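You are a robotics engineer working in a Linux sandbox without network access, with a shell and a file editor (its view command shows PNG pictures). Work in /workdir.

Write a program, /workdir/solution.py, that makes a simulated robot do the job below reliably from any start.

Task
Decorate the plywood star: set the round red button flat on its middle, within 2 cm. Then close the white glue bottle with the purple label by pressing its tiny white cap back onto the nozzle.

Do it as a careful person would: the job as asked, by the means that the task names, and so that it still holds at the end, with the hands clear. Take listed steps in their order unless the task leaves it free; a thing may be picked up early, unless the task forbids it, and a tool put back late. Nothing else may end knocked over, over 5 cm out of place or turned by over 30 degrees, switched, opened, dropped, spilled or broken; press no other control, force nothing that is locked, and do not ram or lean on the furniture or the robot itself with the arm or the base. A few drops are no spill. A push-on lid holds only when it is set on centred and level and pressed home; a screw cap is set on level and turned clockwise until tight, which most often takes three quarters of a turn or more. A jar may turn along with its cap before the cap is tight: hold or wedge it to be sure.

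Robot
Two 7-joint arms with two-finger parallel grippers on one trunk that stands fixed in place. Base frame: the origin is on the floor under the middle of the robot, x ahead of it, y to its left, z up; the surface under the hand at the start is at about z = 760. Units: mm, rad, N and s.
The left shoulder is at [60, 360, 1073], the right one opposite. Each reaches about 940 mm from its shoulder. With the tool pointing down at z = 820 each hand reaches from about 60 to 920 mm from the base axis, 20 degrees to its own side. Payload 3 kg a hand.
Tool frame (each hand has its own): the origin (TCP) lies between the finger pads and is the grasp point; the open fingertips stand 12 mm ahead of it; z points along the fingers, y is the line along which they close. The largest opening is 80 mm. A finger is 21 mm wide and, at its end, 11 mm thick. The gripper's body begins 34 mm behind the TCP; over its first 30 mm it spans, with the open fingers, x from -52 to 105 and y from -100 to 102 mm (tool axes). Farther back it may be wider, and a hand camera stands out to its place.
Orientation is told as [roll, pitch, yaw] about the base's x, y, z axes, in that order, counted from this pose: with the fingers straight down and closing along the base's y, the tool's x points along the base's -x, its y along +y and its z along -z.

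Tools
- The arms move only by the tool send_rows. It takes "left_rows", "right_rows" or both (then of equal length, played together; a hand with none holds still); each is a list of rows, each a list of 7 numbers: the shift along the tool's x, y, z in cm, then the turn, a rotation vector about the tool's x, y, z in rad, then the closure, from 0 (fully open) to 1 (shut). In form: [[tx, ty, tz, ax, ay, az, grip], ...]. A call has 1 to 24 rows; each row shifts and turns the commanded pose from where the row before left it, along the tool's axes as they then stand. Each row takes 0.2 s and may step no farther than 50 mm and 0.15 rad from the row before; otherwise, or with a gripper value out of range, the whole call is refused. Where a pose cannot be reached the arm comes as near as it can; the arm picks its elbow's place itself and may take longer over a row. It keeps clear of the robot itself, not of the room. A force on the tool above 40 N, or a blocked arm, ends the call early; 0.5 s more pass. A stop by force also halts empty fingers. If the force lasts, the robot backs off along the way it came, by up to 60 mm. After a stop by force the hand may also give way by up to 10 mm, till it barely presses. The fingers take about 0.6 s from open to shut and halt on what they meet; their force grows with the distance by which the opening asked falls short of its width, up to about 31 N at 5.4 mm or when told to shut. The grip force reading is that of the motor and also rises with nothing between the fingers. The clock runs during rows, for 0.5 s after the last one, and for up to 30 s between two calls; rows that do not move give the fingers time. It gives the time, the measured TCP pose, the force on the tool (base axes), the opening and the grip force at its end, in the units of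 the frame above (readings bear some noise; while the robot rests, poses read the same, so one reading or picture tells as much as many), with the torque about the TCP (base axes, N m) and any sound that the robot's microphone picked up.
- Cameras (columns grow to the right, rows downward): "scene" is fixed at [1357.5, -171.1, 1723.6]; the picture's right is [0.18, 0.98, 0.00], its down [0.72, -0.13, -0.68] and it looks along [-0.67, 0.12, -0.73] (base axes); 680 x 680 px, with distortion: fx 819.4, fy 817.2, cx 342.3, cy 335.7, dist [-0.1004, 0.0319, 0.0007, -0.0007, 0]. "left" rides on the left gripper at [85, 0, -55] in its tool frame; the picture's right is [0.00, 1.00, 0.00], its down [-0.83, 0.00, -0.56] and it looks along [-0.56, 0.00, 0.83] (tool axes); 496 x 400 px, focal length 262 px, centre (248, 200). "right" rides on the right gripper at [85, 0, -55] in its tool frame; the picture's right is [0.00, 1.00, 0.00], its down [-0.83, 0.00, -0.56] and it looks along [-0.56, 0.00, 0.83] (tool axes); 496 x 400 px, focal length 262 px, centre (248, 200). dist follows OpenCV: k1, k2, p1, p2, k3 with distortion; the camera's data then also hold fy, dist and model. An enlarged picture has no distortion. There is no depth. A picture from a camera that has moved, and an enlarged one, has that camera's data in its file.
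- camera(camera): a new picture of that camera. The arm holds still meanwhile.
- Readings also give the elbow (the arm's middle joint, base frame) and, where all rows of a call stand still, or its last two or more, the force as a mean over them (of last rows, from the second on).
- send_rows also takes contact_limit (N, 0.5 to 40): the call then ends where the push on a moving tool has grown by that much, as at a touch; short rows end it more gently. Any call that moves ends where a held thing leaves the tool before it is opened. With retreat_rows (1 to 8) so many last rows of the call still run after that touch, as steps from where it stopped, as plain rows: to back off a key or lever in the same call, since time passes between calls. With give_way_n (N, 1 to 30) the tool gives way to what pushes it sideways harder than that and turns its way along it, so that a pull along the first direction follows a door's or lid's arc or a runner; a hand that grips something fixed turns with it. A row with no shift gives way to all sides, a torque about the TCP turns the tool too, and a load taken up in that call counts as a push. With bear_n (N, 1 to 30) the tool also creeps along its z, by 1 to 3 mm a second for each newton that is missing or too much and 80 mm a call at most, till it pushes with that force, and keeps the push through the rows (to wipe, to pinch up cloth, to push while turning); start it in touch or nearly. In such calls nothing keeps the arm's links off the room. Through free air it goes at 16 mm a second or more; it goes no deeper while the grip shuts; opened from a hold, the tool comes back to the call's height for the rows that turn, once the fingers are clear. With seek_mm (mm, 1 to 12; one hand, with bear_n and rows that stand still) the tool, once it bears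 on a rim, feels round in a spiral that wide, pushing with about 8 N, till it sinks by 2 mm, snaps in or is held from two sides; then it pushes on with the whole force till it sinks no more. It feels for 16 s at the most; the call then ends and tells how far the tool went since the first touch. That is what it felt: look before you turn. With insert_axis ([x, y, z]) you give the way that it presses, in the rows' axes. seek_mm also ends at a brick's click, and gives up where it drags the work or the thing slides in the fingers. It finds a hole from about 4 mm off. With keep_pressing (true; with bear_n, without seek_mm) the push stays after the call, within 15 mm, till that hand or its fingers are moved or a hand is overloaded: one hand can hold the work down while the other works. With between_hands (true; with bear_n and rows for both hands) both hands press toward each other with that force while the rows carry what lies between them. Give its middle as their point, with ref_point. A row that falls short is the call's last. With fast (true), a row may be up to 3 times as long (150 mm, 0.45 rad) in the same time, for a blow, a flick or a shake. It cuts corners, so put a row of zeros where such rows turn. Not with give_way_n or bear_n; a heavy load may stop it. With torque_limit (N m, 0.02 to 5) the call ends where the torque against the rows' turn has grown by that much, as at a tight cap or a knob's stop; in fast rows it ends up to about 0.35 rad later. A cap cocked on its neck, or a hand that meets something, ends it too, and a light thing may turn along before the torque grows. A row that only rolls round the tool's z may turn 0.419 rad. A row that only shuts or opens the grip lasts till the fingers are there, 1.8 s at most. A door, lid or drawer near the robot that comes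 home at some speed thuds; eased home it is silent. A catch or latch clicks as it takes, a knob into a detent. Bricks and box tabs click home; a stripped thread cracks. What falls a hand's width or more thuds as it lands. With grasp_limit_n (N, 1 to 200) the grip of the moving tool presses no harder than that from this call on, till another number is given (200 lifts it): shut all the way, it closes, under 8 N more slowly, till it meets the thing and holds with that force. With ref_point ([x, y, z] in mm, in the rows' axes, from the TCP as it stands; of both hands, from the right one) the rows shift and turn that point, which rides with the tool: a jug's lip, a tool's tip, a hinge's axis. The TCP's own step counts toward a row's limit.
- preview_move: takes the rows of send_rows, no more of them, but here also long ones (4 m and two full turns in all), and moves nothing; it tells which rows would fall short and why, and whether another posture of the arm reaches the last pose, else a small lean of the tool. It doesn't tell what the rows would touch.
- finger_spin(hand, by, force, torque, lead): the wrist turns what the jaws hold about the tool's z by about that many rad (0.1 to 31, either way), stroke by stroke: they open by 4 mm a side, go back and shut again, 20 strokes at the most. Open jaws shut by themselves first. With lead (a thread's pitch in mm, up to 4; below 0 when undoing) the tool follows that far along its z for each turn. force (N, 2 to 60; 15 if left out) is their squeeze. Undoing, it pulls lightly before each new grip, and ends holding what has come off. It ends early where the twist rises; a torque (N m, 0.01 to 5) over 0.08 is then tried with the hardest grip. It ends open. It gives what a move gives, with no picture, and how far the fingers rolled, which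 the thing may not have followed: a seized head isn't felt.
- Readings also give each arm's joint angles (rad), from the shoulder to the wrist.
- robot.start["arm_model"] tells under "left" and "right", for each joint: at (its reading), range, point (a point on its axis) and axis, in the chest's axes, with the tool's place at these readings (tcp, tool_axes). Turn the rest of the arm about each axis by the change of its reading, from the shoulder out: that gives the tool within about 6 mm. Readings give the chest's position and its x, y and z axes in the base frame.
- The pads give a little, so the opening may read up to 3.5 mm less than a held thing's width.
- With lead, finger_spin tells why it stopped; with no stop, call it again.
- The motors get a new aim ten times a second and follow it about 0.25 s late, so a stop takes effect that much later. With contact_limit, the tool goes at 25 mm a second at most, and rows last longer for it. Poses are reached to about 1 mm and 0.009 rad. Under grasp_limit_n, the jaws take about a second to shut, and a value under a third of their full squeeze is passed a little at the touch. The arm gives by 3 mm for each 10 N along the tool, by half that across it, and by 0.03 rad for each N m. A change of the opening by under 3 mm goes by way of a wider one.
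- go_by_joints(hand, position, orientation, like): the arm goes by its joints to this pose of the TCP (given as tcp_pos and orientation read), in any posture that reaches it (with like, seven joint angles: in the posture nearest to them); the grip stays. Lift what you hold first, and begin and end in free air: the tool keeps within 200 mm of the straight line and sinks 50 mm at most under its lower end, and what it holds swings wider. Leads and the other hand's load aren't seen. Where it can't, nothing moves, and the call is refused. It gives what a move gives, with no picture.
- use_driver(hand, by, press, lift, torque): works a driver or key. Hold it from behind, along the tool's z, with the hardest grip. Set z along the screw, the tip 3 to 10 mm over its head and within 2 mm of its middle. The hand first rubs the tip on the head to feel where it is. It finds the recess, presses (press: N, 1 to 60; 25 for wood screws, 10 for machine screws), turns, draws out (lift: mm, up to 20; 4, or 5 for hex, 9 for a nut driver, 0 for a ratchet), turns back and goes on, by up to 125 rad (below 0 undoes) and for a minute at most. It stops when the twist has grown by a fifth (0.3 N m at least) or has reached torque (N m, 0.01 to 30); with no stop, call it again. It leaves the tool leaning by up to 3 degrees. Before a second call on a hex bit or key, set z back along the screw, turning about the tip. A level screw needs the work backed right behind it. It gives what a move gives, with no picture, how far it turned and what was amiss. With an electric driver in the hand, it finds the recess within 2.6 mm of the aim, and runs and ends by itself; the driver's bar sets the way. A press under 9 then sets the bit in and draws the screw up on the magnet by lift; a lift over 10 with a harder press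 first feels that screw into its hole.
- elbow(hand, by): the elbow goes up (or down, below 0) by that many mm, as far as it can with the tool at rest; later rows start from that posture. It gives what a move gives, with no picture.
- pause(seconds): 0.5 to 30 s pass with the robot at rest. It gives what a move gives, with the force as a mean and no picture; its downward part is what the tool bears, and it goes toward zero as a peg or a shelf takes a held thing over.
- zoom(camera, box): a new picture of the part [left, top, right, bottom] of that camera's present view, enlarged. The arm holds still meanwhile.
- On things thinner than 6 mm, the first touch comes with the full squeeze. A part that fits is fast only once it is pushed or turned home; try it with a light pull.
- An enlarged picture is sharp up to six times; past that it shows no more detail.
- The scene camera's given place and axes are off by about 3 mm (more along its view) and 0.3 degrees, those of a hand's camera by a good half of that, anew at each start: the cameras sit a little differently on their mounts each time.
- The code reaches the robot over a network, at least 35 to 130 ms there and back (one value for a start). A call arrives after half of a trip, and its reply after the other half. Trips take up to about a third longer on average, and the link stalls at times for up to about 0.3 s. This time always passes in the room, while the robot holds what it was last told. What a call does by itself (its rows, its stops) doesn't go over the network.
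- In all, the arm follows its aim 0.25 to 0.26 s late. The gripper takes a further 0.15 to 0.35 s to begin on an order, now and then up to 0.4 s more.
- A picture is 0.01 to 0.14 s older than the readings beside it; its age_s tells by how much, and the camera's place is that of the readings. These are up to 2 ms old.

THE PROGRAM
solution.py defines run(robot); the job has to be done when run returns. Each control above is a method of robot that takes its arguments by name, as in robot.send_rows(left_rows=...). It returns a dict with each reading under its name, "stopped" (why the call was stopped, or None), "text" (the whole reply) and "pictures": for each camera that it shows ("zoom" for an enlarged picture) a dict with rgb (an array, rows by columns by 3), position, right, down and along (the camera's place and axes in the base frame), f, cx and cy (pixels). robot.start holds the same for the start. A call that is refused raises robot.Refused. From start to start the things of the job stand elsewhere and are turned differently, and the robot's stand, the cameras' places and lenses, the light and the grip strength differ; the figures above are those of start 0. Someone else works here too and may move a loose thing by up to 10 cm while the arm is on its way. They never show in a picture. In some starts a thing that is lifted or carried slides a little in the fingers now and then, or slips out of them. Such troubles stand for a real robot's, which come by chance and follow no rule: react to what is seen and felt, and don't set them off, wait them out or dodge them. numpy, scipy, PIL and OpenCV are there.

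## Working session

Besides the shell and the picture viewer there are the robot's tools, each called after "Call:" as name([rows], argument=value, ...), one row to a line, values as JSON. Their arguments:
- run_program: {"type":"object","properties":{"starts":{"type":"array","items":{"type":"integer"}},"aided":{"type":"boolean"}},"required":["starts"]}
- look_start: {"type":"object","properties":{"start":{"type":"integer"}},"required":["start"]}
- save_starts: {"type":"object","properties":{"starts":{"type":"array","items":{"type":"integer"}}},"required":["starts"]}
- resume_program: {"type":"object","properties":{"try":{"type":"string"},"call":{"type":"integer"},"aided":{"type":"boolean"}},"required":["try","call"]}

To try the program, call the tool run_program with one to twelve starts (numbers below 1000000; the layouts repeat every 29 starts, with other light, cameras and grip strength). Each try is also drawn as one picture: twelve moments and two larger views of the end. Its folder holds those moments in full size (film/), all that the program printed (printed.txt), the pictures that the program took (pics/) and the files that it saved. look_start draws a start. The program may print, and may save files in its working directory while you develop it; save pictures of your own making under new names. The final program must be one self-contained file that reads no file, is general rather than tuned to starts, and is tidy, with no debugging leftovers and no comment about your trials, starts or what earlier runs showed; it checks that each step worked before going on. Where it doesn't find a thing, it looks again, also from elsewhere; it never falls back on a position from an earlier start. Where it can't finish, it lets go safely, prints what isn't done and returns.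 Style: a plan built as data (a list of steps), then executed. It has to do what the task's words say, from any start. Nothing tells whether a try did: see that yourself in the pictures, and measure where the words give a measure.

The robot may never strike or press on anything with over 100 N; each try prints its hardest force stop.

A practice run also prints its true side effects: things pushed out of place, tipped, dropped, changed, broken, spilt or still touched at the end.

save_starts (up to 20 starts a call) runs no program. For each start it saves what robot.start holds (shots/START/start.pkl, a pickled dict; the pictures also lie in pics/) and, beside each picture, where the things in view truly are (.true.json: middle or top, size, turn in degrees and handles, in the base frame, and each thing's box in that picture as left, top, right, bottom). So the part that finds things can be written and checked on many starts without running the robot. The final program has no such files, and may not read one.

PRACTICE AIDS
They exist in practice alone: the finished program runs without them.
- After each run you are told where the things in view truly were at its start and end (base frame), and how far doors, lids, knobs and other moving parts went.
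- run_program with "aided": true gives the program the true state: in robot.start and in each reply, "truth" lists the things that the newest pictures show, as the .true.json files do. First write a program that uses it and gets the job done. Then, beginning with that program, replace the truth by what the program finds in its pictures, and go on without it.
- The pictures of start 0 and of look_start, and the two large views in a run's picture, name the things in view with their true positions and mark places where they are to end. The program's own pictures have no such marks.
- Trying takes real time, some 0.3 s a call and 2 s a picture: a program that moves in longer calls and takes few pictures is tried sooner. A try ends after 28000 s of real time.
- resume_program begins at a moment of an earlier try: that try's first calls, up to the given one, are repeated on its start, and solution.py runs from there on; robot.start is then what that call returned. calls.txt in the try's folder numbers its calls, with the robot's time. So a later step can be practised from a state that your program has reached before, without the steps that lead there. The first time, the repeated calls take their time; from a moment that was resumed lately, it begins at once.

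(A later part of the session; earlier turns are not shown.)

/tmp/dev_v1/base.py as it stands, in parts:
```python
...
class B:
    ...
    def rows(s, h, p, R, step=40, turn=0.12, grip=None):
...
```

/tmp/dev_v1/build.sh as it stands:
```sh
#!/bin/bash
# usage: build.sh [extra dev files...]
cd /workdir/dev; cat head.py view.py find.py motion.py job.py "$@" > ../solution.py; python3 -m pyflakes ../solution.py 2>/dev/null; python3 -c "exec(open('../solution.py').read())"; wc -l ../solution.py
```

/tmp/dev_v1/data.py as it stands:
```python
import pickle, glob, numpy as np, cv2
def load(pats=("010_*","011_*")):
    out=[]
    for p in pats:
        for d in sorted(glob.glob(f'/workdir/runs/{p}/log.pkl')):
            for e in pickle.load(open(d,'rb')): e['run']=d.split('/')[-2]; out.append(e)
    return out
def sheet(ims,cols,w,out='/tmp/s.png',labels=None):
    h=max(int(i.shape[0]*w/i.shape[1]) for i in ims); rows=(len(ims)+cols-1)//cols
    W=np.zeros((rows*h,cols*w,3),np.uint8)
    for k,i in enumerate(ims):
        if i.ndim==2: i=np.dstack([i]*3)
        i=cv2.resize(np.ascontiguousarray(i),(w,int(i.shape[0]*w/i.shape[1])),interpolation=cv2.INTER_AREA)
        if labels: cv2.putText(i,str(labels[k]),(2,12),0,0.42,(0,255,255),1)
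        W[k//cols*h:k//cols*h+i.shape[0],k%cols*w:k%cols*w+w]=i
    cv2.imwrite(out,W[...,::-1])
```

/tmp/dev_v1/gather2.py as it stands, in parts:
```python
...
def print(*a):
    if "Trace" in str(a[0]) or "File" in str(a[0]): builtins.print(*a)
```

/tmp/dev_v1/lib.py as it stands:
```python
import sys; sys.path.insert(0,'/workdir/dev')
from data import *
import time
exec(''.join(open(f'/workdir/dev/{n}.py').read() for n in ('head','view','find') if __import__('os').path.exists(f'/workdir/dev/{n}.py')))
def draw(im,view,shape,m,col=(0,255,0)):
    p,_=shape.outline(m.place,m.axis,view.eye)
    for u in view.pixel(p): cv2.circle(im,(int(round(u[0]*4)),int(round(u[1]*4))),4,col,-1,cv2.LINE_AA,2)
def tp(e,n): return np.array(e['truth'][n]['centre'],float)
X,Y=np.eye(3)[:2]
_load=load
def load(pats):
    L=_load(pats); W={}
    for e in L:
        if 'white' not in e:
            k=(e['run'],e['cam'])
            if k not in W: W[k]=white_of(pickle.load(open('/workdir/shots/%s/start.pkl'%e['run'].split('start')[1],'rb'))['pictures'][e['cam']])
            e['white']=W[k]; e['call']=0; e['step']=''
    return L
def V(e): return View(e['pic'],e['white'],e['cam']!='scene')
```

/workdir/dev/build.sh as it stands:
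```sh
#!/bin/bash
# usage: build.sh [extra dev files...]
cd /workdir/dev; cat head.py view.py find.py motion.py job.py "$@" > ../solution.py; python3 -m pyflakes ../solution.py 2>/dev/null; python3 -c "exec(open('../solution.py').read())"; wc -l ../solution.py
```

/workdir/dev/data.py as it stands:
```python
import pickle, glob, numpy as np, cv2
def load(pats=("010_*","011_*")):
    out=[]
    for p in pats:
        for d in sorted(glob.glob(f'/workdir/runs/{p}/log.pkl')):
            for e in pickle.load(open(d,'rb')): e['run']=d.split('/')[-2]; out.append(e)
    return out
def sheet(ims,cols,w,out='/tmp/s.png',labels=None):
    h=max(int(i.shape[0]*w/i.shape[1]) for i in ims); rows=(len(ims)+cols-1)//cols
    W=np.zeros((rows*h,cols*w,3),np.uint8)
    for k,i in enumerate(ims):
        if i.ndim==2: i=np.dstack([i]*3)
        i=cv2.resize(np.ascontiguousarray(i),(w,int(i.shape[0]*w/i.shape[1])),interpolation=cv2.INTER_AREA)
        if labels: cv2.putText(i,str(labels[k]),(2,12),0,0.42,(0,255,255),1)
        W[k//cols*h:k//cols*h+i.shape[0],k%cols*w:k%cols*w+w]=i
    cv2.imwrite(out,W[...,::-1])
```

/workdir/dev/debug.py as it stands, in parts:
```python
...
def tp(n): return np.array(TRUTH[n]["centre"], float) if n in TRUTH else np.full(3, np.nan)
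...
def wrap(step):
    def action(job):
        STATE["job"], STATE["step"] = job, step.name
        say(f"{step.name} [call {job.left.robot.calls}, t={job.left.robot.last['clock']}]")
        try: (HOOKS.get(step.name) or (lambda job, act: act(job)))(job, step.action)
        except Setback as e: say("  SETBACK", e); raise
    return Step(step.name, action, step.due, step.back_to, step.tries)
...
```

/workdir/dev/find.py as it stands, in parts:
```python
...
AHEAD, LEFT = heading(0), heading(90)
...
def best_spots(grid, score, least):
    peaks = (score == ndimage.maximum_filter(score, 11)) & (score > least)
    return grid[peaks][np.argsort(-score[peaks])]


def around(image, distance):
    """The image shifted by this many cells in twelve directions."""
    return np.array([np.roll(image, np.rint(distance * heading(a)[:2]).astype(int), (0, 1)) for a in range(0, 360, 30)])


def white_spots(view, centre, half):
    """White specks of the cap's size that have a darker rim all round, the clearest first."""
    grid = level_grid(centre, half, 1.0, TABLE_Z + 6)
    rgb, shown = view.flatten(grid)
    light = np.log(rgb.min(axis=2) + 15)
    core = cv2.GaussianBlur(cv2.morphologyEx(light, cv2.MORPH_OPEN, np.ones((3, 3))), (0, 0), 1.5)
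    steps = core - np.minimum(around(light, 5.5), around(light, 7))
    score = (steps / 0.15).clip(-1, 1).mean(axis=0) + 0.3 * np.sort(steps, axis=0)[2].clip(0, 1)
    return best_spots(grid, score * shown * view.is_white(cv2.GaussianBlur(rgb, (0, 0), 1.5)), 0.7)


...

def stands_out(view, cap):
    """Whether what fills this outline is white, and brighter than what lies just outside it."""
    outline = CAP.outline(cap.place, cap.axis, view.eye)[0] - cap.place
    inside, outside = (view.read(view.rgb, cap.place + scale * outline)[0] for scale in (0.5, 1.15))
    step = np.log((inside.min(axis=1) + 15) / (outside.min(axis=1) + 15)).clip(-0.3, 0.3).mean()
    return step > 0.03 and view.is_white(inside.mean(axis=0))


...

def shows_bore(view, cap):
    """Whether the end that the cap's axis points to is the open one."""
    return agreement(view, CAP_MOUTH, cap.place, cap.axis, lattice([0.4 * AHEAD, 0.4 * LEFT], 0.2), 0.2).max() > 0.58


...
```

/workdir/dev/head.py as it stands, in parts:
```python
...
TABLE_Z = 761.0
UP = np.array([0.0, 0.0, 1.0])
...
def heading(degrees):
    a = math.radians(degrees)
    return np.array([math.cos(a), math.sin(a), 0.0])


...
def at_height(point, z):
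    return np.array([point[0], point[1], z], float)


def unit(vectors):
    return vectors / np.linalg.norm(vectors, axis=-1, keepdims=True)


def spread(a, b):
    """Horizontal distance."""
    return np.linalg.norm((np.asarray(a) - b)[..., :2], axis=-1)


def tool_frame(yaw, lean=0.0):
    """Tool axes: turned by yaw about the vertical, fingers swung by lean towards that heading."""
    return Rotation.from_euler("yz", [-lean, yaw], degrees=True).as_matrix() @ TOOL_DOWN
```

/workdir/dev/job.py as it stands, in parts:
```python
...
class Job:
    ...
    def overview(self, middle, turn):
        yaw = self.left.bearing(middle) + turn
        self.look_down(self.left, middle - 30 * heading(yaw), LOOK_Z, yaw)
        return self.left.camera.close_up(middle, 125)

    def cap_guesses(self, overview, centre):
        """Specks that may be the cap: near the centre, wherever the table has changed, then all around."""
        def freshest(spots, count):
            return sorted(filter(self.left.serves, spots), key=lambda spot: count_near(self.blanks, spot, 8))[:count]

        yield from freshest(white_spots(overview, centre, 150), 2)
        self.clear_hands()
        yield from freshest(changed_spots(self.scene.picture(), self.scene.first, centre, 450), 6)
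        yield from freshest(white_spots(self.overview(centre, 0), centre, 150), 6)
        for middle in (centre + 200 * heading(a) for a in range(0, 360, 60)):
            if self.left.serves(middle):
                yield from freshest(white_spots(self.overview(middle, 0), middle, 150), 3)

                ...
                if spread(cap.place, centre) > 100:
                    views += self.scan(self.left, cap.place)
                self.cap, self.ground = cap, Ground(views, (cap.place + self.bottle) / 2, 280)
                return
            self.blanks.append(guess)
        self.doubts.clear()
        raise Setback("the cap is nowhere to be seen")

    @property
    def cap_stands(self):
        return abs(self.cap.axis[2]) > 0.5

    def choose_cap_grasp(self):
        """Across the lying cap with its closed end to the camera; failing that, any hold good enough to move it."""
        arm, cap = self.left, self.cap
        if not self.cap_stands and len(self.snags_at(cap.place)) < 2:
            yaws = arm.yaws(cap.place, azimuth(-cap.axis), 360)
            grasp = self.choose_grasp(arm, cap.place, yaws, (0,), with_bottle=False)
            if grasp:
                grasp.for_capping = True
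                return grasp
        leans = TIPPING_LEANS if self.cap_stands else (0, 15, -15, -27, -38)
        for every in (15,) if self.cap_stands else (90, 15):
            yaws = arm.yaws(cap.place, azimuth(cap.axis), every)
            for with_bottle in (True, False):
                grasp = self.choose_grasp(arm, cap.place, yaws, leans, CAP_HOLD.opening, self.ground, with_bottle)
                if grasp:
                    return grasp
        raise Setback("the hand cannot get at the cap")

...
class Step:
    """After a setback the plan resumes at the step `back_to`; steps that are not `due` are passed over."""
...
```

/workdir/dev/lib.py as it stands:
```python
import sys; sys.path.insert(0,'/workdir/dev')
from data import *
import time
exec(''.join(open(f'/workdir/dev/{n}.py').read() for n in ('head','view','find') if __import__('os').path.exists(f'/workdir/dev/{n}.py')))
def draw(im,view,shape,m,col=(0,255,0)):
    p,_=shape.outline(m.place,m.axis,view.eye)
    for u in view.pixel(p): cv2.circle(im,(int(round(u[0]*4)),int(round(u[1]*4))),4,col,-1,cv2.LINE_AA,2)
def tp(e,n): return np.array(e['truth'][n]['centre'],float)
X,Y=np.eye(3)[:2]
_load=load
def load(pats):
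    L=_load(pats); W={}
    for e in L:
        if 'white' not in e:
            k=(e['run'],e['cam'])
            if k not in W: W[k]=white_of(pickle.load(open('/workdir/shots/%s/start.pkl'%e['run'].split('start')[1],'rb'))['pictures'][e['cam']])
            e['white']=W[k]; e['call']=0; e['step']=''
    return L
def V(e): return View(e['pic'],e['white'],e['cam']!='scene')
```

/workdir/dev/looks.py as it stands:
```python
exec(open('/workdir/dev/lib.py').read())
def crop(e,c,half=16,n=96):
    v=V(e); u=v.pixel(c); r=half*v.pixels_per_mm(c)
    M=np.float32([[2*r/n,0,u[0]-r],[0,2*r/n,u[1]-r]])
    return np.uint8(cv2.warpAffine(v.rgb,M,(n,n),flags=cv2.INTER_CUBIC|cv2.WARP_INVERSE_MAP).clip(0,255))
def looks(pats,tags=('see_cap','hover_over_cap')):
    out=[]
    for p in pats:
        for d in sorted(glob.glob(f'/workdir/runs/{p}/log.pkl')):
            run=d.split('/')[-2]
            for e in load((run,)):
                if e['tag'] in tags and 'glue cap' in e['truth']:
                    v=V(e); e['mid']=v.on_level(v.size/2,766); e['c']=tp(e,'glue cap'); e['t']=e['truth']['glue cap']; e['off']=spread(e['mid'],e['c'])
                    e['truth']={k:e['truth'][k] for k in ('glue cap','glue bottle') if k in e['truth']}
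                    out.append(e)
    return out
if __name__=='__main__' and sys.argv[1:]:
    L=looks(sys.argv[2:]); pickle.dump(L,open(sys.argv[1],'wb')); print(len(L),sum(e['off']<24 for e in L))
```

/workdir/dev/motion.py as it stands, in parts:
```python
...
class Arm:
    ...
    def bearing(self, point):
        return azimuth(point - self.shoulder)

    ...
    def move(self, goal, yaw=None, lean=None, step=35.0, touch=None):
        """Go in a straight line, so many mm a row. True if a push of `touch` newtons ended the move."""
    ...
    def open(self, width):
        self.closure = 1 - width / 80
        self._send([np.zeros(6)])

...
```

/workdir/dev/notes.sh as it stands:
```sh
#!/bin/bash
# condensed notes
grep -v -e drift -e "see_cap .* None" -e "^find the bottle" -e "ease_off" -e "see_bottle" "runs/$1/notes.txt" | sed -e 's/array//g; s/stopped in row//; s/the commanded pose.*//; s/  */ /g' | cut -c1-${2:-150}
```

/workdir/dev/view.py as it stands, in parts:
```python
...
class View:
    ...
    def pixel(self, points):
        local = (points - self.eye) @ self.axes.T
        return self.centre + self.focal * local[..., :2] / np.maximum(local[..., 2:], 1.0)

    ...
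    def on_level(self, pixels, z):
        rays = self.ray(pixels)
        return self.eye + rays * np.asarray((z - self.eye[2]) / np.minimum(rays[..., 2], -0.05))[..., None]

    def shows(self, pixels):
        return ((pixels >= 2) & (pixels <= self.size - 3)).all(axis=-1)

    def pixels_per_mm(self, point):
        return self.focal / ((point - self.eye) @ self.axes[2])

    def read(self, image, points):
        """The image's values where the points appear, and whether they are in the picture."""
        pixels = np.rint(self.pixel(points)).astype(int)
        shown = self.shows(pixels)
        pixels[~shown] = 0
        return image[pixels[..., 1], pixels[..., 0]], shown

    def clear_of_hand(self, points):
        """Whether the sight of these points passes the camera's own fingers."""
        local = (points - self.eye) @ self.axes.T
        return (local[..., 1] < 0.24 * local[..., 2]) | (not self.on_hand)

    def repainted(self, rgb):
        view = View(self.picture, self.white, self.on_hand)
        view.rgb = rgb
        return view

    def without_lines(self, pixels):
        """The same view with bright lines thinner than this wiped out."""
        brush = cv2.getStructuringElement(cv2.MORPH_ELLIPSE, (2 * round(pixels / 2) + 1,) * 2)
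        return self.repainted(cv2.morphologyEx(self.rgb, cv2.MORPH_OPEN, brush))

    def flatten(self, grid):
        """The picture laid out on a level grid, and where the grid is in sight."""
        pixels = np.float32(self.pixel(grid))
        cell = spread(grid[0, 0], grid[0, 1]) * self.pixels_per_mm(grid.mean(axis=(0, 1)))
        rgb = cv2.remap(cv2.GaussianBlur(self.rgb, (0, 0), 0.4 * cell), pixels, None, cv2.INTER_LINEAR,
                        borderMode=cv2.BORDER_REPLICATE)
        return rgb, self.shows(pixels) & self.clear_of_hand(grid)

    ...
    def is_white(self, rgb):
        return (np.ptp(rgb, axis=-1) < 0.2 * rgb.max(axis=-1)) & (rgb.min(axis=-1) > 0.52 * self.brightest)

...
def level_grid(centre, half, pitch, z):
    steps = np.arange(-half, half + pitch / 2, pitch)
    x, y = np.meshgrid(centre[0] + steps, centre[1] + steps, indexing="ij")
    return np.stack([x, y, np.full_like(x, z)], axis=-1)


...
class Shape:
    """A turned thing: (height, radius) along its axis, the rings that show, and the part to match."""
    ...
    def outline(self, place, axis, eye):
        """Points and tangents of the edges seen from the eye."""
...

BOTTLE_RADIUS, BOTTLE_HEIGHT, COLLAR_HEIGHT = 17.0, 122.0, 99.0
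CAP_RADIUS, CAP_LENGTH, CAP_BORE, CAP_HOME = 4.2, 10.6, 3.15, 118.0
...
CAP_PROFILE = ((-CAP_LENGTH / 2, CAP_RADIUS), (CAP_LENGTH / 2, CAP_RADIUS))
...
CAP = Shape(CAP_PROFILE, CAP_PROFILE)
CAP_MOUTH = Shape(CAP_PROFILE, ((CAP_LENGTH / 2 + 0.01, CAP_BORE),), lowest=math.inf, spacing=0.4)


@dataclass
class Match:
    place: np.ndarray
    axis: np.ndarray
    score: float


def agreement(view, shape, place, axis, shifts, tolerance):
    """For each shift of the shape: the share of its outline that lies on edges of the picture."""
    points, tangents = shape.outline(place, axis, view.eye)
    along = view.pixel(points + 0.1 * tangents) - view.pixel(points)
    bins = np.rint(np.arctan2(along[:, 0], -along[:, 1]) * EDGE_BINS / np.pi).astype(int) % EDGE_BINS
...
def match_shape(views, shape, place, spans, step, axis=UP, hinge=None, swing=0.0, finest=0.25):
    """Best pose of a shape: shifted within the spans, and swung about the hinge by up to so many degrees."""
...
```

View /tmp/s.png

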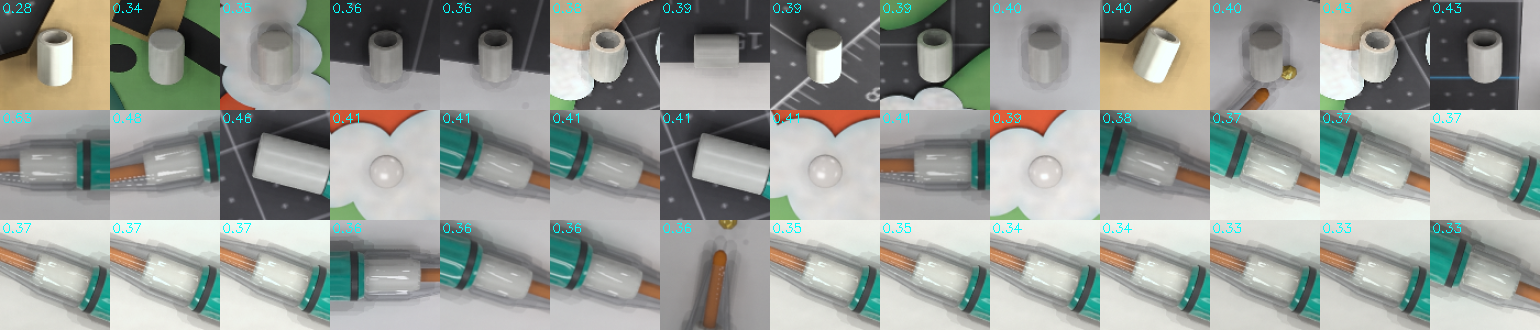

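```bash
cd /workdir; cat > /tmp/f4.py <<'E'
exec(open('/workdir/dev/lib.py').read())
np.set_printoptions(precision=2,suppress=True,linewidth=170)
R=[r for r in pickle.load(open('/tmp/rows.pk','rb')) if r['tag']=='see_cap']
sec=lambda x,n: np.convolve(np.r_[x,x[:n-1]],np.ones(n)/n,'valid')
def feats(r):
    pr=r['prof']; lg=np.log(pr.min(axis=2)+15); step=np.abs(lg[2]-lg[3]); sat=np.ptp(pr,axis=2)/(pr.max(axis=2)+15)
    inner=pr[2].mean(axis=0)
    return dict(s=r['s']-0.1*(r['k']==1),m12=sec(step,12).min(),m8=sec(step,8).min(),weak=(step<0.02).mean(),ok=np.ptp(inner)<0.2*inner.max() and inner.min()>0.52*r['br'],
       so=(sat[4:8].max(axis=0)>0.25).mean(), so1=(sat[7]>0.25).mean(), clip=(step/0.06).clip(0,1).mean())
for r in R: r['f']=feats(r)
def test(name,q):
    best={}
    for r in R:
        if not r['f']['ok']: continue
        v=q(r['f'])
        if r['i'] not in best or v>best[r['i']][0]: best[r['i']]=(v,r)
    posviews={r['i'] for r in R if r['lab']==1}
    P=np.sort([best[i][0] if i in best and best[i][1]['lab']==1 else -1 for i in posviews]); N=np.sort([v for v,r in best.values() if r['lab']==0])[::-1]
    print(name,len(P),'\n  P',P[:14],'\n  N',N[:22]); return best
test('s',lambda f:f['s'])
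test('a',lambda f:f['s']+min(f['m12'],.3)-.5*f['weak']-.6*min(f['so'],.25))
test('b',lambda f:f['s']+min(f['m8'],.3)-.6*min(f['so'],.25))
test('c',lambda f:f['s']+min(f['m12'],.3)-1.5*min(f['so1'],.1))
b=test('d',lambda f:f['s']+min(f['m8'],.3)-1.5*min(f['so1'],.1))
S=sorted([x for x in b.values() if x[1]['lab']>0],key=lambda x:x[0])[:14]+sorted([x for x in b.values() if x[1]['lab']==0],key=lambda x:-x[0])[:14]
sheet([r['crop'] for _,r in S],14,110,labels=['%.2f %s %d'%(v,r['lab'],r['k']) for v,r in S])
E
python3 /tmp/f4.py
```

```text
s 67 
  P [-1.   -1.   -1.   -1.    0.38  0.38  0.45  0.46  0.46  0.49  0.49  0.5   0.5   0.53] 
  N [0.66 0.58 0.57 0.56 0.55 0.53 0.52 0.51 0.51 0.5  0.5  0.5  0.49 0.49 0.48 0.47 0.45 0.45 0.45 0.44 0.43 0.43]
a 67 
  P [-1.    0.5   0.51  0.53  0.54  0.54  0.57  0.57  0.58  0.6   0.62  0.63  0.64  0.65] 
  N [0.54 0.49 0.44 0.43 0.41 0.41 0.4  0.39 0.39 0.39 0.39 0.38 0.38 0.37 0.37 0.36 0.35 0.35 0.35 0.34 0.34 0.33]
b 67 
  P [-1.    0.48  0.5   0.5   0.51  0.53  0.56  0.57  0.58  0.59  0.6   0.62  0.63  0.64] 
  N [0.58 0.57 0.53 0.52 0.52 0.51 0.51 0.49 0.49 0.44 0.44 0.43 0.43 0.43 0.42 0.42 0.41 0.41 0.4  0.4  0.39 0.39]
c 67 
  P [-1.    0.52  0.53  0.53  0.54  0.57  0.57  0.58  0.61  0.61  0.63  0.65  0.65  0.66] 
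  N [0.59 0.59 0.55 0.52 0.52 0.51 0.51 0.51 0.49 0.47 0.45 0.44 0.43 0.43 0.43 0.42 0.42 0.42 0.41 0.4  0.4  0.4 ]
d 67 
  P [-1.    0.48  0.5   0.5   0.51  0.53  0.56  0.57  0.58  0.59  0.6   0.62  0.63  0.64] 
  N [0.58 0.57 0.53 0.52 0.52 0.51 0.51 0.49 0.49 0.44 0.43 0.43 0.43 0.42 0.42 0.41 0.41 0.41 0.4  0.39 0.39 0.38]
```

View /tmp/s.png

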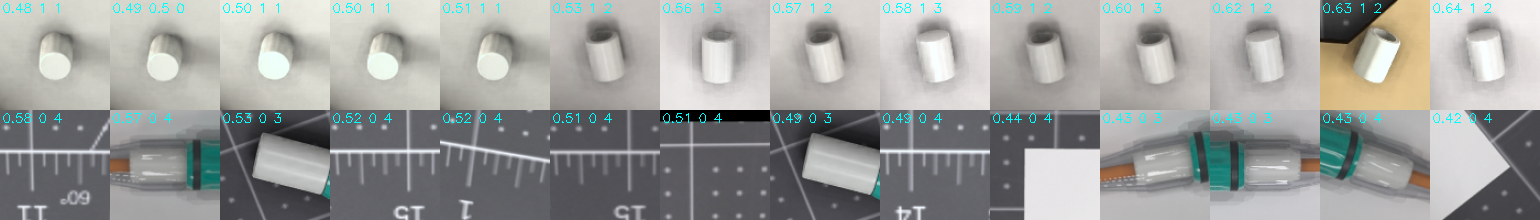

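```bash
cd /workdir; python3 - <<'E'
p='dev/find.py'; s=open(p).read()
a=s.index('def stands_out('); b=s.index('def shows_bore(')
s=s[:a]+'''def across_outline(view, cap, offsets):
    """The colours at 48 places round the cap's silhouette, for each offset so many mm outside it."""
    hull = cv2.convexHull(np.float32(view.pixel(CAP.outline(cap.place, cap.axis, view.eye)[0])))[:, 0]
    lengths = np.cumsum(np.linalg.norm(hull - np.roll(hull, 1, axis=0), axis=1))
    stops = np.arange(48) * lengths[-1] / 48
    points = np.column_stack([np.interp(stops, lengths, part, period=lengths[-1]) for part in hull.T])
    outward = unit(np.roll(points, -1, axis=0) - np.roll(points, 1, axis=0))[:, ::-1] * [1, -1]
    pixels = np.float32(points + np.multiply.outer(offsets, outward) * view.pixels_per_mm(cap.place))
    smooth = cv2.GaussianBlur(view.rgb, (0, 0), 1.0)
    return cv2.remap(smooth, pixels, None, cv2.INTER_NEAREST, borderMode=cv2.BORDER_REPLICATE)


def distinctness(view, cap):
    """A bonus for a white thing that has an edge all round and is joined to nothing coloured."""
    inside, outside, *beyond = across_outline(view, cap, [-0.6, 0.6, 1.2, 2.0, 3.0, 4.5])
    steps = np.abs(np.log((inside.min(axis=1) + 15) / (outside.min(axis=1) + 15)))
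    faintest = ndimage.uniform_filter1d(steps, 12, mode="wrap").min()
    coloured = (np.ptp(beyond, axis=2) > 0.25 * (np.max(beyond, axis=2) + 15)).any(axis=0).mean()
    bonus = min(faintest, 0.3) - 0.5 * (steps < 0.02).mean() - 0.6 * min(coloured, 0.25)
    return bonus if view.is_white(inside.mean(axis=0)) else -1.0


def find_cap(view, place, level, like=None):
    """The cap near this place: standing either way up or lying any way round, or else much like an earlier match."""
    smooth = view.without_lines(1.6 * view.pixels_per_mm(place))
    rimmed, plain = (view.repainted(np.maximum(v.rgb, np.float32(0.4 * smooth.brightest))) for v in (view, smooth))
    spans, step = ([4 * AHEAD, 4 * LEFT], 0.5) if like else ([16 * AHEAD, 16 * LEFT], 1.0)
    matches = []
    if not like or like.upright:
        middle = at_height(place, level + 1 + CAP_LENGTH / 2)
        matches = [match_shape([plain], CAP, middle, spans, step), match_shape([rimmed], OPEN_CAP, middle, spans, step)]
        matches[0].score -= 0.1
    if not like or not like.upright:
        middle = at_height(place, level + 1 + CAP_RADIUS)
        axes = [like.axis] if like else map(heading, range(0, 180, 45))
        matches += [match_shape([plain], CAP, middle, spans, step, axis, UP, 15) for axis in axes]
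    matches = [match for match in matches if match.score > (0.36 if like else 0.3)]
    for match in () if like else matches:
        match.score += distinctness(view, match)
    return max((match for match in matches if like or match.score > 0.45), key=lambda match: match.score, default=None)


'''+s[b:]
open(p,'w').write(s)
p='dev/view.py'; s=open(p).read()
s=s.replace('''CAP_MOUTH = Shape(CAP_PROFILE, ((CAP_LENGTH / 2 + 0.01, CAP_BORE),), lowest=math.inf, spacing=0.4)
''','''CAP_MOUTH = Shape(CAP_PROFILE, ((CAP_LENGTH / 2 + 0.01, CAP_BORE),), lowest=math.inf, spacing=0.4)
OPEN_CAP = Shape(CAP_PROFILE, CAP.rings + CAP_MOUTH.rings)
''').replace('''    score: float

''','''    score: float

    @property
    def upright(self):
        return abs(self.axis[2]) > 0.5

''',1).replace("BOTTLE_RADIUS, BOTTLE_HEIGHT, COLLAR_HEIGHT = 17.0, 122.0, 99.0","BOTTLE_HEIGHT = 122.0")
open(p,'w').write(s)
p='dev/job.py'; s=open(p).read()
s=s.replace('''    @property
    def cap_stands(self):
        return abs(self.cap.axis[2]) > 0.5

''','').replace('self.cap_stands','self.cap.upright')
open(p,'w').write(s)
E
grep -n "BOTTLE_RADIUS\|COLLAR_HEIGHT" dev/{head,view,find,motion,job}.py
cat > /tmp/ov.py <<'E'
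__name__='x'; exec(open('/workdir/dev/looks.py').read())
out=[]
for p in ("01[2-9]_*","02[01]_*"):
    for d in sorted(glob.glob(f'/workdir/runs/{p}/log.pkl')):
        seen=Counter()
        for e in load((d.split('/')[-2],)):
            if e['tag']=='overview' and 'glue cap' in e['truth']:
                v=V(e); c=tp(e,'glue cap')
                if c[2]<790 and v.shows(v.pixel(c)) and v.clear_of_hand(c) and spread(c,v.on_level(v.size/2,766))<150:
                    seen[tuple(c)]+=1
                    if seen[tuple(c)]<=3:
                        e['c']=c; e['t']=e['truth']['glue cap']; e['truth']={'glue bottle':e['truth']['glue bottle']}; out.append(e)
pickle.dump(out,open('/tmp/ov.pkl','wb')); print(len(out))
E
python3 /tmp/ov.py
cat > /tmp/ov2.py <<'E'
__name__='x'; exec(open('/workdir/dev/looks.py').read())
L=pickle.load(open('/tmp/ov.pkl','rb')); rk=[]
for e in L:
    v=V(e); g=white_spots(v,v.on_level(v.size/2,766),150); d=spread(g,e['c']) if len(g) else np.array([99.])
    rk.append(int(np.argmax(d<9)) if (d<9).any() else 99)
print(Counter(rk))
B=[(r,e) for r,e in zip(rk,L) if r>0]
sheet([crop(e,e['c'],25,110) for r,e in B],14,110,labels=['%d %s %d'%(r,e['run'][-2:],e['call']) for r,e in B])
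E
python3 /tmp/ov2.py
```

```text
37
Counter({0: 25, 9: 4, 6: 3, 8: 1, 2: 1, 1: 1, 10: 1, 15: 1})
```

View /tmp/s.png

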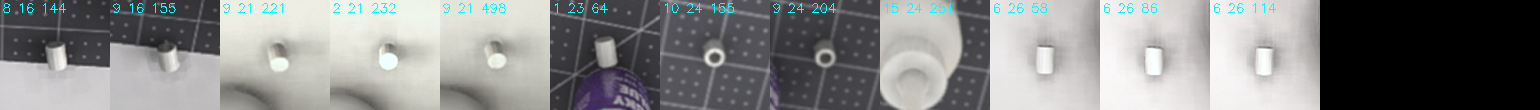

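```bash
cd /workdir; cat > /tmp/ov3.py <<'E'
__name__='x'; exec(open('/workdir/dev/looks.py').read())
L=pickle.load(open('/tmp/ov.pkl','rb'))
def rank(g,c):
    d=spread(np.array(g),c) if len(g) else np.array([99.]); return int(np.argmax(d<9)) if (d<9).any() else 99
def ws(view, centre, half, lines, least=0.7):
    grid = level_grid(centre, half, 1.0, TABLE_Z + 6)
    if lines: view=view.without_lines(lines*view.pixels_per_mm(centre))
    rgb, shown = view.flatten(grid)
    light = np.log(rgb.min(axis=2) + 15)
    core = cv2.GaussianBlur(cv2.morphologyEx(light, cv2.MORPH_OPEN, np.ones((3, 3))), (0, 0), 1.5)
    steps = core - np.minimum(around(light, 5.5), around(light, 7))
    score = (steps / 0.15).clip(-1, 1).mean(axis=0) + 0.3 * np.sort(steps, axis=0)[2].clip(0, 1)
    return best_spots(grid, score * shown * view.is_white(cv2.GaussianBlur(rgb, (0, 0), 1.5)), least)
def likeness(view,spot):
    best=0
    for shape,axis in [(OPEN_CAP,UP),(CAP,UP)]+[(CAP,heading(a)) for a in range(0,180,22)]:
        m=match_shape([view],shape,at_height(spot,766.5),[5*AHEAD,5*LEFT],0.7,axis,finest=0.7)
        best=max(best,m.score+distinctness(view,m)) if m.score>0.3 else best
    return best
A=[];T=0
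for e in L:
    v=V(e); c=v.on_level(v.size/2,766)
    g=ws(v,c,150,0,0.5); t=time.time()
    sm=v.repainted(np.maximum(v.rgb,np.float32(0.4*v.brightest)))
    s=np.array([likeness(sm,p) for p in g[:30]]); T+=time.time()-t
    A.append((rank(g,e['c']),rank(ws(v,c,150,2.0),e['c']),rank(ws(v,c,150,3.0),e['c']),rank(g[:30][np.argsort(-s)],e['c']),len(g)))
print([a for a in A if max(a[:4])>0],T/len(L))
E
time python3 /tmp/ov3.py
```

```text
[(8, 6, 6, 0, 30), (0, 1, 1, 0, 28), (9, 1, 1, 1, 32), (9, 0, 0, 0, 52), (2, 0, 0, 0, 11), (9, 0, 0, 0, 36), (1, 1, 1, 0, 32), (0, 1, 1, 0, 26), (10, 99, 99, 0, 48), (9, 99, 99, 0, 48), (15, 99, 99, 16, 35), (6, 0, 0, 2, 23), (6, 0, 0, 1, 16), (6, 0, 0, 0, 18), (0, 0, 0, 1, 51)] 2.088551817713557
real	1m28.964s
user	1m26.215s
sys	0m0.796s
```

```bash
cd /workdir; python3 - <<'E'
p='dev/find.py'; s=open(p).read()
s=s.replace('''view.is_white(cv2.GaussianBlur(rgb, (0, 0), 1.5)), 0.7)''','''view.is_white(cv2.GaussianBlur(rgb, (0, 0), 1.5)), 0.5)''')
s=s.replace('''def find_cap(view, place, level, like=None):''','''def likely_spots(view, centre):
    """The white specks around the centre, those most like the cap first."""
    flat = view.repainted(np.maximum(view.rgb, np.float32(0.4 * view.brightest)))
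    poses = [(OPEN_CAP, UP), (CAP, UP)] + [(CAP, heading(a)) for a in np.arange(0, 180, 22.5)]

    def likeness(spot):
        matches = [match_shape([flat], shape, spot, [5 * AHEAD, 5 * LEFT], 0.7, axis, finest=0.7)
                   for shape, axis in poses]
        return max((match.score + distinctness(flat, match) for match in matches if match.score > 0.3), default=0.0)

    return sorted(white_spots(view, centre, 150)[:30], key=likeness, reverse=True)


def find_cap(view, place, level, like=None):''')
open(p,'w').write(s)
p='dev/job.py'; s=open(p).read()
s=s.replace("white_spots(overview, centre, 150), 2)","likely_spots(overview, centre), 3)").replace("white_spots(self.overview(centre, 0), centre, 150), 6)","likely_spots(self.overview(centre, 0), centre), 4)").replace("white_spots(self.overview(middle, 0), middle, 150), 3)","likely_spots(self.overview(middle, 0), middle), 2)")
open(p,'w').write(s)
E
grep -B3 -A1 "fell short" runs/021_start24/notes.txt | grep -v drift| cut -c1-130 | head -40; echo ======; dev/notes.sh 021_start26 135 | sed -n '9,200p' | grep -v "grip \|^make room\|^pick up\|measure_cap"
```

```text
    see_cap [549.9  65.1 766. ] None true [709. 100. 767.]
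    see_cap [605.9 311.1 766. ] None true [709. 100. 767.]
    see_cap [519.9   9.1 766. ] None true [709. 100. 767.]
      stop the arm fell short [773.6  29.9 930. ] [716.4  25.2 929. ] [0.3, -1.0, 0.6] 80.00
      stop the arm fell short [773.6  29.9 930. ] [717.5  26.2 929.6] [-0.3, 0.1, 0.3] 80.00
      stop the arm fell short [773.6  29.9 930. ] [718.8  26.6 929.6] [-0.9, 0.6, 0.3] 80.00
    see_cap [809.9  13.1 766. ] None true [709. 100. 767.]
    see_cap [707.9 115.1 766. ] (array([709.6,  99.3, 767.3]), array([0., 0., 1.]), 0.42) true [709. 100. 767.]
    see_cap [745.9 123.1 766. ] None true [709. 100. 767.]
    see_cap [776.9 171.1 767. ] None true [709. 100. 767.]
      stop the arm fell short [776.9  45.1 930. ] [775.3  92.6 927.9] [0.4, -0.5, 0.2] 80.00
      stop the arm fell short [776.9  45.1 930. ] [775.1  91.8 927.8] [-0.1, 1.1, -0.7] 80.00
      stop the arm fell short [776.9  45.1 930. ] [775.1  91.9 927.9] [0.3, 0.5, 0.3] 80.00
    see_cap [776.9  45.1 767. ] None true [709. 100. 767.]
      stop the arm fell short [776.9  70.1 930. ] [775.1  91.9 927.8] [0.8, -0.5, 0.6] 80.00
      stop the arm fell short [776.9  70.1 930. ] [774.6  90.7 928.8] [0.2, -0.1, -0.1] 80.00
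      stop the arm fell short [776.9  70.1 930. ] [774.6  91.  928.8] [-0.2, -0.3, 0.2] 80.00
    see_cap [776.9  70.1 767. ] None true [709. 100. 767.]
      stop the arm fell short [753.8 -11.1 930. ] [774.2  89.8 928.8] [0.0, -0.3, -0.2] 80.00
      stop the arm fell short [753.8 -11.1 930. ] [773.9  89.1 929.2] [0.3, 0.1, 1.2] 80.00
      stop the arm fell short [753.8 -11.1 930. ] [773.3  87.7 929.1] [-0.5, -0.3, 0.1] 80.00
    see_cap [775.9 -22.9 767. ] None true [709. 100. 767.]
--
    see_cap [530.9  -5.9 767. ] None true [709. 100. 767.]
    see_cap [553.9 -15.9 767. ] None true [709. 100. 767.]
    see_cap [548.9 -72.1 767. ] None true [709. 100. 767.]
      stop the arm fell short [ 529.9 -133.1  930. ] [547.2 -81.9 930.1] [-0.2, 0.2, 0.3] 80.00
      stop the arm fell short [ 529.9 -133.1  930. ] [546.9 -81.8 930. ] [0.1, 0.6, -0.3] 80.00
      stop the arm fell short [ 529.9 -133.1  930. ] [546.9 -81.8 930. ] [-0.4, -0.2, -0.8] 80.00
    see_cap [ 529.9 -133.1  767. ] None true [709. 100. 767.]
    see_cap [589.9 -34.1 767. ] None true [709. 100. 767.]
      stop the arm fell short [ 744.7   -9.4 1000. ] [ 653.9  -21.2 1000. ] [-1.0, 0.2, 0.0] 80.00
      stop the arm fell short [ 744.7   -9.4 1000. ] [ 654.9  -20.6 1000.1] [-0.9, 0.4, -0.1] 80.00
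      stop the arm fell short [ 744.7   -9.4 1000. ] [ 656.7  -20.  1000.1] [0.5, 0.4, 0.0] 80.00
  SETBACK the arm fell short
find the bottle [call 861, t=1317.6]
find the cap [call 863, t=1319.5]
      stop the arm fell short [767.5  11.5 930. ] [760.5  78.8 969.3] [-0.3, 0.5, 0.4] 80.00
      stop the arm fell short [767.5  11.5 930. ] [759.7  77.3 968.6] [-0.5, -0.6, 0.4] 80.00
      stop the arm fell short [767.5  11.5 930. ] [761.   77.2 967.6] [-0.5, 0.2, 0.4] 80.00
======
 hover_over_cap False [689. 136.3 766.2] 0.69 true [692. 136. 766.]
 feel_down 1.00 -161.25 0.00 [0.0, 0.6, 0.0]
bring the cap over the nozzle [call 40, t=67.3]
 DROPPED at [751.7 154.9 830. ] -170
 SETBACK dropped on purpose
find the cap [call 48, t=79.0]
 see_cap [824.3 162. 766. ] (([824. , 168.5, 766.2]), ([1. , 0.2, 0. ]), 0.54) true [823. 169. 765.]
 choose_cap_grasp [823.7 168.7 776.9] -213.75 -38 False
 stop the arm fell short [823.7 168.7 930. ] [821.4 164.4 929.5] [-0.8, -0.6, 0.1] 23.00
 stop the arm fell short [823.7 168.7 930. ] [820.6 164.2 929.1] [-0.2, -0.3, -0.5] 22.80
 stop the arm fell short [823.7 168.7 930. ] [818.8 165.7 928.8] [-0.3, -0.4, -0.5] 22.80
 SETBACK the arm fell short
find the cap [call 76, t=126.0]
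 see_cap [824.3 162. 766. ] (([824.3, 168.5, 766.2]), ([1. , 0.2, 0. ]), 0.61) true [823. 169. 765.]
 choose_cap_grasp [824. 168.7 776.9] -213.75 -38 False
 stop the arm fell short [824. 168.7 930. ] [821.7 163. 931.2] [-0.4, 0.2, -0.2] 22.70
 stop the arm fell short [824. 168.7 930. ] [820.2 163.3 931. ] [0.0, 0.0, 0.2] 22.70
 stop the arm fell short [824. 168.7 930. ] [816.9 164.2 930. ] [-0.2, 0.0, 1.1] 22.70
 SETBACK the arm fell short
find the cap [call 104, t=168.9]
 see_cap [824.3 162. 766. ] (([824.6, 168. , 766.2]), ([1. , 0.2, 0. ]), 0.61) true [823. 169. 765.]
 choose_cap_grasp [824.6 168.4 776.9] 86.25 -38 False
 stop the arm fell short [824.6 168.4 930. ] [821.5 161.1 928.8] [0.4, 0.4, -0.9] 23.20
 stop the arm fell short [824.6 168.4 930. ] [820.7 161.5 928.8] [-0.2, 0.6, 0.4] 23.20
 stop the arm fell short [824.6 168.4 930. ] [819.9 161.9 929.2] [0.0, 0.3, 0.3] 23.20
 SETBACK the arm fell short
find the cap [call 132, t=215.3]
 see_cap [821.3 169. 767. ] (([821.6, 168. , 766.2]), ([-0.1, 1. , 0. ]), 0.49) true [823. 169. 765.]
 see_cap [510.3 106. 766. ] (([525. , 118. , 766.2]), ([0.3, 0.9, 0. ]), 0.56) true [823. 169. 765.]
 choose_cap_grasp [525. 118. 773.] -108.75 0 True
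 hover_over_cap False [521.8 120.2 766.2] 0.36 true [823. 169. 765.]
 feel_down 1.90 -108.75 0.00 [0.3, -0.2, 0.6]
bring the cap over the nozzle [call 182, t=295.9]
 DROPPED at [683.2 181.1 805. ] -125
 SETBACK dropped on purpose
find the cap [call 191, t=312.4]
 see_cap [679.8 180.2 767. ] (([680.8, 183.4, 766.2]), ([-0.8, 0.6, 0. ]), 0.4) true [823. 169. 765.]
 choose_cap_grasp [680.8 183.4 773. ] -33.75 0 True
 SETBACK what looked like the cap does not look so from close by
find the cap [call 215, t=352.3]
 see_cap [823.8 162.2 766. ] (([824.3, 168.4, 766.2]), ([1. , 0.2, 0. ]), 0.57) true [823. 169. 765.]
 see_cap [637.8 110.2 767. ] (([634.8, 105. , 766.2]), ([0.6, 0.8, 0. ]), 0.52) true [823. 169. 765.]
 choose_cap_grasp [634.8 104.9 773. ] -123.75 0 True
 feel_down 0.00 -45.00 0.00 [1.5, 0.1, -0.3]
 carry_bottle [608.9 2.4 762. ] [609.2 4.2 762. ]
 SETBACK what looked like the cap does not look so from close by
find the cap [call 274, t=445.2]
 see_cap [823.8 162.2 766. ] (([824.6, 168.4, 766.2]), ([1. , 0.2, 0. ]), 0.6) true [823. 169. 765.]
 see_cap [638.8 110.2 767. ] (([635. , 105. , 766.2]), ([0.6, 0.8, 0. ]), 0.5) true [823. 169. 765.]
 see_cap [823.8 168.2 767. ] (([823.6, 168.7, 766.2]), ([1. , 0.1, 0. ]), 0.61) true [823. 169. 765.]
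 SETBACK the cap is nowhere to be seen
find the cap [call 376, t=565.6]
 see_cap [823.8 162.2 766. ] (([824.3, 168.7, 766.2]), ([1. , 0.2, 0. ]), 0.55) true [823. 169. 765.]
 choose_cap_grasp [824.2 167. 776.5] 86.25 -27 False
 hover_over_cap False [824. 169.9 766.2] 0.63 true [823. 169. 765.]
 feel_down -0.86 86.25 -27.00 [0.9, -0.2, -0.2]
 SETBACK the cap has to be laid down and taken again
lay down a badly held cap [call 424, t=643.5]
 feel_down 3.90 0.00 0.00 [0.6, 0.0, -0.1]
find the cap [call 436, t=664.2]
 see_cap [744.2 165. 766. ] (([747.9, 165.7, 766.2]), ([0., 1., 0.]), 0.64) true [746. 166. 766.]
 choose_cap_grasp [747.9 165.7 773. ] 0.00 0 False
 hover_over_cap False [749.4 165. 766.2] 0.40 true [746. 166. 766.]
 feel_down 1.10 0.00 0.00 [0.2, 0.0, 0.1]
 SETBACK the cap has to be laid down and taken again
lay down a badly held cap [call 470, t=722.3]
 feel_down 2.40 -60.00 0.00 [0.3, 0.5, -0.1]
find the cap [call 481, t=738.5]
 see_cap [707.9 143.7 767. ] (([707.9, 145.2, 766.2]), ([0.9, 0.5, 0. ]), 0.7) true [710. 145. 766.]
 choose_cap_grasp [707.9 145.2 773. ] -150.00 0 True
 hover_over_cap False [707.4 144.2 766.2] 0.72 true [710. 145. 766.]
 feel_down 1.10 -150.00 0.00 [-0.5, 0.2, -0.7]
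bring the cap over the nozzle [call 510, t=783.7]
 DROPPED at [565.3 -42.4 870. ] 35
 SETBACK dropped on purpose
find the cap [call 520, t=803.6]
 see_cap [561.2 -41.4 767. ] (([566.2, -41.6, 766.2]), ([0.8, 0.6, 0. ]), 0.6) true [564. -42. 767.]
 choose_cap_grasp [566.2 -41.6 773. ] 33.75 0 True
 feel_down -0.30 -38.66 0.00 [1.1, -0.2, -0.1]
 carry_bottle [642.1 45.1 762. ] [641.3 43.9 762. ]
 hover_over_cap False [567. -41.9 766.2] 0.54 true [564. -42. 767.]
 feel_down 1.20 33.75 0.00 [0.2, 0.0, -0.2]
bring the cap over the nozzle [call 563, t=875.8]
press the cap on [call 575, t=895.8]
 stop 19 (left hand): the force on the tool changed by as muc [634.8 56.6 872.9] [636.5 57. 878.7] [0.1, -0.2, 3.0] 8.10
heard snap
 push_down True [635.5 57.1 877.5] 879.37
make sure that the cap is home [call 599, t=927.9]
 cap_height -0.50 true [639. 46. 880.] [639. 46. 823.]
put the bottle back [call 603, t=929.4]
 feel_down -0.80 -34.09 0.00 [0.0, -0.6, -0.5]
 carry_bottle [610.1 5.1 762. ] [609. 4.3 762. ]
 feel_down 3.00 -46.69 0.00 [-1.0, 0.2, 1.0]
 carry_bottle [640.9 34.4 762. ] [638.1 34.7 762. ]
 feel_down -0.50 -19.06 0.00 [0.7, -0.5, -0.3]
 carry_bottle [670.3 127.4 762. ] [669.1 127.8 762. ]
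take the hands clear [call 645, t=994.4]
```

```bash
cd /workdir; grep -A2 "hover_over_cap False \[521" runs/021_start26/notes.txt | cut -c1-120; grep "grip" runs/021_start26/notes.txt | tr -d '\n' | tr -s ' '; echo; cat > dev/prev.py <<'E'

# ======== reach experiments
def exp(job):
    arm = job.left; robot = arm.robot.r
    def rows_to(goal, yaw, lean, n=8):
        rows, aim, axes, begin = [], arm.aim, arm.aim_axes, np.array([arm.yaw, arm.lean])
        for share in np.arange(1, n + 1) / n:
            p = arm.aim + share * (goal - arm.aim); A = tool_frame(*(begin + share * (np.array([yaw, lean]) - begin)))
            rows.append([*((p - aim) @ axes / 10), *Rotation.from_matrix(axes.T @ A).as_rotvec(), 0.0]); aim, axes = p, A
        return [[float(v) for v in r] for r in rows]
    for g, y, l in (((742, 136, 930), -161, 0), ((823.7, 168.7, 930), -213.75, -38), ((823.7, 168.7, 930), 86, -38), ((950, 100, 930), 0, 0)):
        t = time.time(); r = robot.preview_move(left_rows=rows_to(np.array(g, float), y, l))
        print(round(time.time() - t, 2), {k: v for k, v in r.items() if k != "truth"})
    for g, y, l in (((742, 136, 930), -161, 0), ((742, 136, 930), -215, 0), ((742, 136, 930), -235, 0), ((742, 136, 930), -20, 0), ((742, 136, 930), 90, 0), ((742, 136, 930), 110, 0), ((742, 136, 930), -20, 0), ((500, -100, 930), -20, 0), ((500, -100, 930), 65, 0)):
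        try: arm.move(np.array(g, float), y, l)
        except Setback as e: print("SB", e, arm.reply["text"][:300])
        print(g, y, round(arm.yaw), round(arm.bearing(arm.aim)), arm.reply["left_joint angles"])
    print(job.left.robot.start["arm_model"]["left"]["range"])
PLAN = [wrap(Step("exp", exp, tries=1))]
GIVING_UP = []
E
dev/build.sh debug.py prev.py
```

```text
    hover_over_cap False [521.8 120.2 766.2] 0.36 true [823. 169. 765.]
    feel_down 1.90 -108.75 0.00 [0.3, -0.2, 0.6]
    ease_off [521.4 120.6 776.7] [0.1, 0.1, 0.1]
 grip 20.60 grip 8.40 grip 10.70 grip 21.00 grip 10.50 grip 10.60 grip 8.30 grip 19.80 grip 8.20 grip 8.10 grip 20.40 grip 20.40 grip 20.50
1520 ../solution.py
```

Call:
run_program(starts=[0], aided=true)

```text
start 0: the program ran to its end; ended at 36 s after 14 calls; force stops 0; side effects: none; picture: runs/022_start0/film.png
truly, at the start (base frame, mm): button middle [665.0, -157.0, 762.0], turned 100.0 degrees; plywood star middle [750.0, -4.0, 763.0], turned 14.0 degrees; glue bottle middle [719.0, 129.0, 823.0], turned 60.0 degrees; elf right lower leg middle [561.0, 254.0, 763.0], turned to 0.0 degrees (shut 0.0, open 45.0); cutting mat middle [550.0, 250.0, 761.0], turned -90.0 degrees; elf right thigh middle [616.0, 279.0, 763.0], turned to 0.0 degrees (shut 0.0, open 40.0); white card middle [559.0, 106.0, 762.0]; pick-up tool middle [562.0, 90.0, 768.0], turned -20.0 degrees; elf left lower leg middle [530.0, 349.0, 763.0], turned to -0.0 degrees (shut 0.0, open -45.0); elf left thigh middle [595.0, 351.0, 763.0], turned to -0.0 degrees (shut 0.0, open -40.0); elf right forearm middle [698.0, 242.0, 763.0], turned to 0.0 degrees (shut 0.0, open 80.0); pick-up tool cap middle [544.0, 40.0, 768.0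], turned -20.0 degrees; elf right upper arm middle [731.0, 287.0, 763.0], turned to 0.0 degrees (shut 0.0, open 60.0); glue cap middle [742.0, 136.0, 766.0], turned -70.0 degrees; tweezers middle [558.0, -14.0, 767.0], turned -35.0 degrees; elf left forearm middle [654.0, 436.0, 763.0], turned to -0.0 degrees (shut 0.0, open -80.0)
truly, at the end (base frame, mm): button middle [665.0, -157.0, 762.0], turned 100.0 degrees; plywood star middle [750.0, -4.0, 763.0], turned 14.0 degrees; glue bottle middle [719.0, 129.0, 823.0], turned 60.0 degrees; stud pot middle [522.0, -134.0, 769.0], turned -90.0 degrees; tweezers leaf middle [558.0, -23.0, 767.0], turned to -0.0 degrees (shut 0.0, open 5.0); tweezers middle [558.0, -14.0, 767.0], turned -35.0 degrees; stud pot lid middle [572.0, -189.0, 764.0], turned -90.0 degrees; pick-up tool cap middle [544.0, 40.0, 768.0], turned -20.0 degrees; pick-up tool middle [562.0, 90.0, 768.0], turned -20.0 degrees; gift tag middle [570.0, -285.0, 761.0], turned -84.0 degrees; white card middle [559.0, 106.0, 762.0]; gift tag middle [675.0, -285.0, 761.0], turned -94.0 degrees; postal scale tare button middle [751.0, -255.0, 779.0], slid to -0.0 (shut 0.0, open 2.0); embossing folder middle [584.0, -430.0, 822.0], turned to -0.0 degrees (shut 0.0, open 100.0); press bed middle [595.0, -430.0, 816.0], slid to 0.0 (shut 0.0, open 172.0); press crank middle [680.0, -454.0, 848.0], turned to 0.0 degrees (shut 0.0, open 1080.0)
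truly, parts that move: elf right lower leg turns from 0 (shut) to 45 (open) degrees: 0 at the start, 0 to 0 on the way, 0 at the end; elf right thigh turns from 0 (shut) to 40 (open) degrees: 0 at the start, 0 to 0 on the way, 0 at the end; elf left lower leg turns from 0 (shut) to -45 (open) degrees: -0 at the start, -0 to -0 on the way, -0 at the end; elf left thigh turns from 0 (shut) to -40 (open) degrees: -0 at the start, -0 to -0 on the way, -0 at the end; elf right forearm turns from 0 (shut) to 80 (open) degrees: 0 at the start, 0 to 0 on the way, 0 at the end; elf right upper arm turns from 0 (shut) to 60 (open) degrees: 0 at the start, 0 to 0 on the way, 0 at the end; elf left forearm turns from 0 (shut) to -80 (open) degrees: -0 at the start, -0 to -0 on the way, -0 at the end; dial turns from 0 (shut) to 355 (open) degrees: 0 at the start, 0 to 0 on the way, 0 at the end
3.62 {'stopped': None, 'text': 'every row is in reach', 'every row is in reach': '', 'pictures': {}}
0.4 {'stopped': None, 'text': 'every row is in reach', 'every row is in reach': '', 'pictures': {}}
0.38 {'stopped': None, 'text': 'every row is in reach', 'every row is in reach': '', 'pictures': {}}
0.92 {'stopped': None, 'text': 'left hand would fall short: row 6, 7, 8 (row 6: the arm is stretched; short by 22.0 mm and 0.0 rad; no clear posture reaches the last pose from here)', 'left hand would fall short': 'row 6, 7, 8 (row 6: the arm is stretched; short by 22.0 mm and 0.0 rad; no clear posture reaches the last pose from here)', 'pictures': {}}
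(742, 136, 930) -161 -161 -18 [0.037, 0.707, 0.365, 1.45, -0.271, 1.038, -2.354]
(742, 136, 930) -215 -215 -18 [-0.08, 0.745, 0.527, 1.442, -0.401, 1.063, -3.225]
(742, 136, 930) -235 -235 -18 [-0.122, 0.761, 0.586, 1.44, -0.449, 1.075, -3.55]
(742, 136, 930) -20 -20 -18 [0.361, 0.665, -0.059, 1.466, 0.047, 1.009, -0.054]
(742, 136, 930) 90 90 -18 [0.604, 0.703, -0.374, 1.454, 0.278, 1.035, 1.747]
(742, 136, 930) 110 110 -18 [0.646, 0.714, -0.429, 1.456, 0.321, 1.042, 2.07]
(742, 136, 930) -20 -20 -18 [0.36, 0.667, -0.054, 1.464, 0.042, 1.012, -0.054]
(500, -100, 930) -20 -20 -46 [0.75, 0.436, 0.061, 1.848, -0.035, 0.855, 0.485]
(500, -100, 930) 65 65 -46 [0.993, 0.428, -0.199, 1.866, 0.105, 0.859, 1.883]
[[-2.86234, 2.86234], [-1.72788, 1.72788], [-2.86234, 2.86234], [0.10472, 3.03687], [-2.86234, 2.86234], [-0.57596, 3.12414], [-3.64774, 2.07694]]
Not done: the button is not set on the star.
Not done: the glue bottle is not closed.
```

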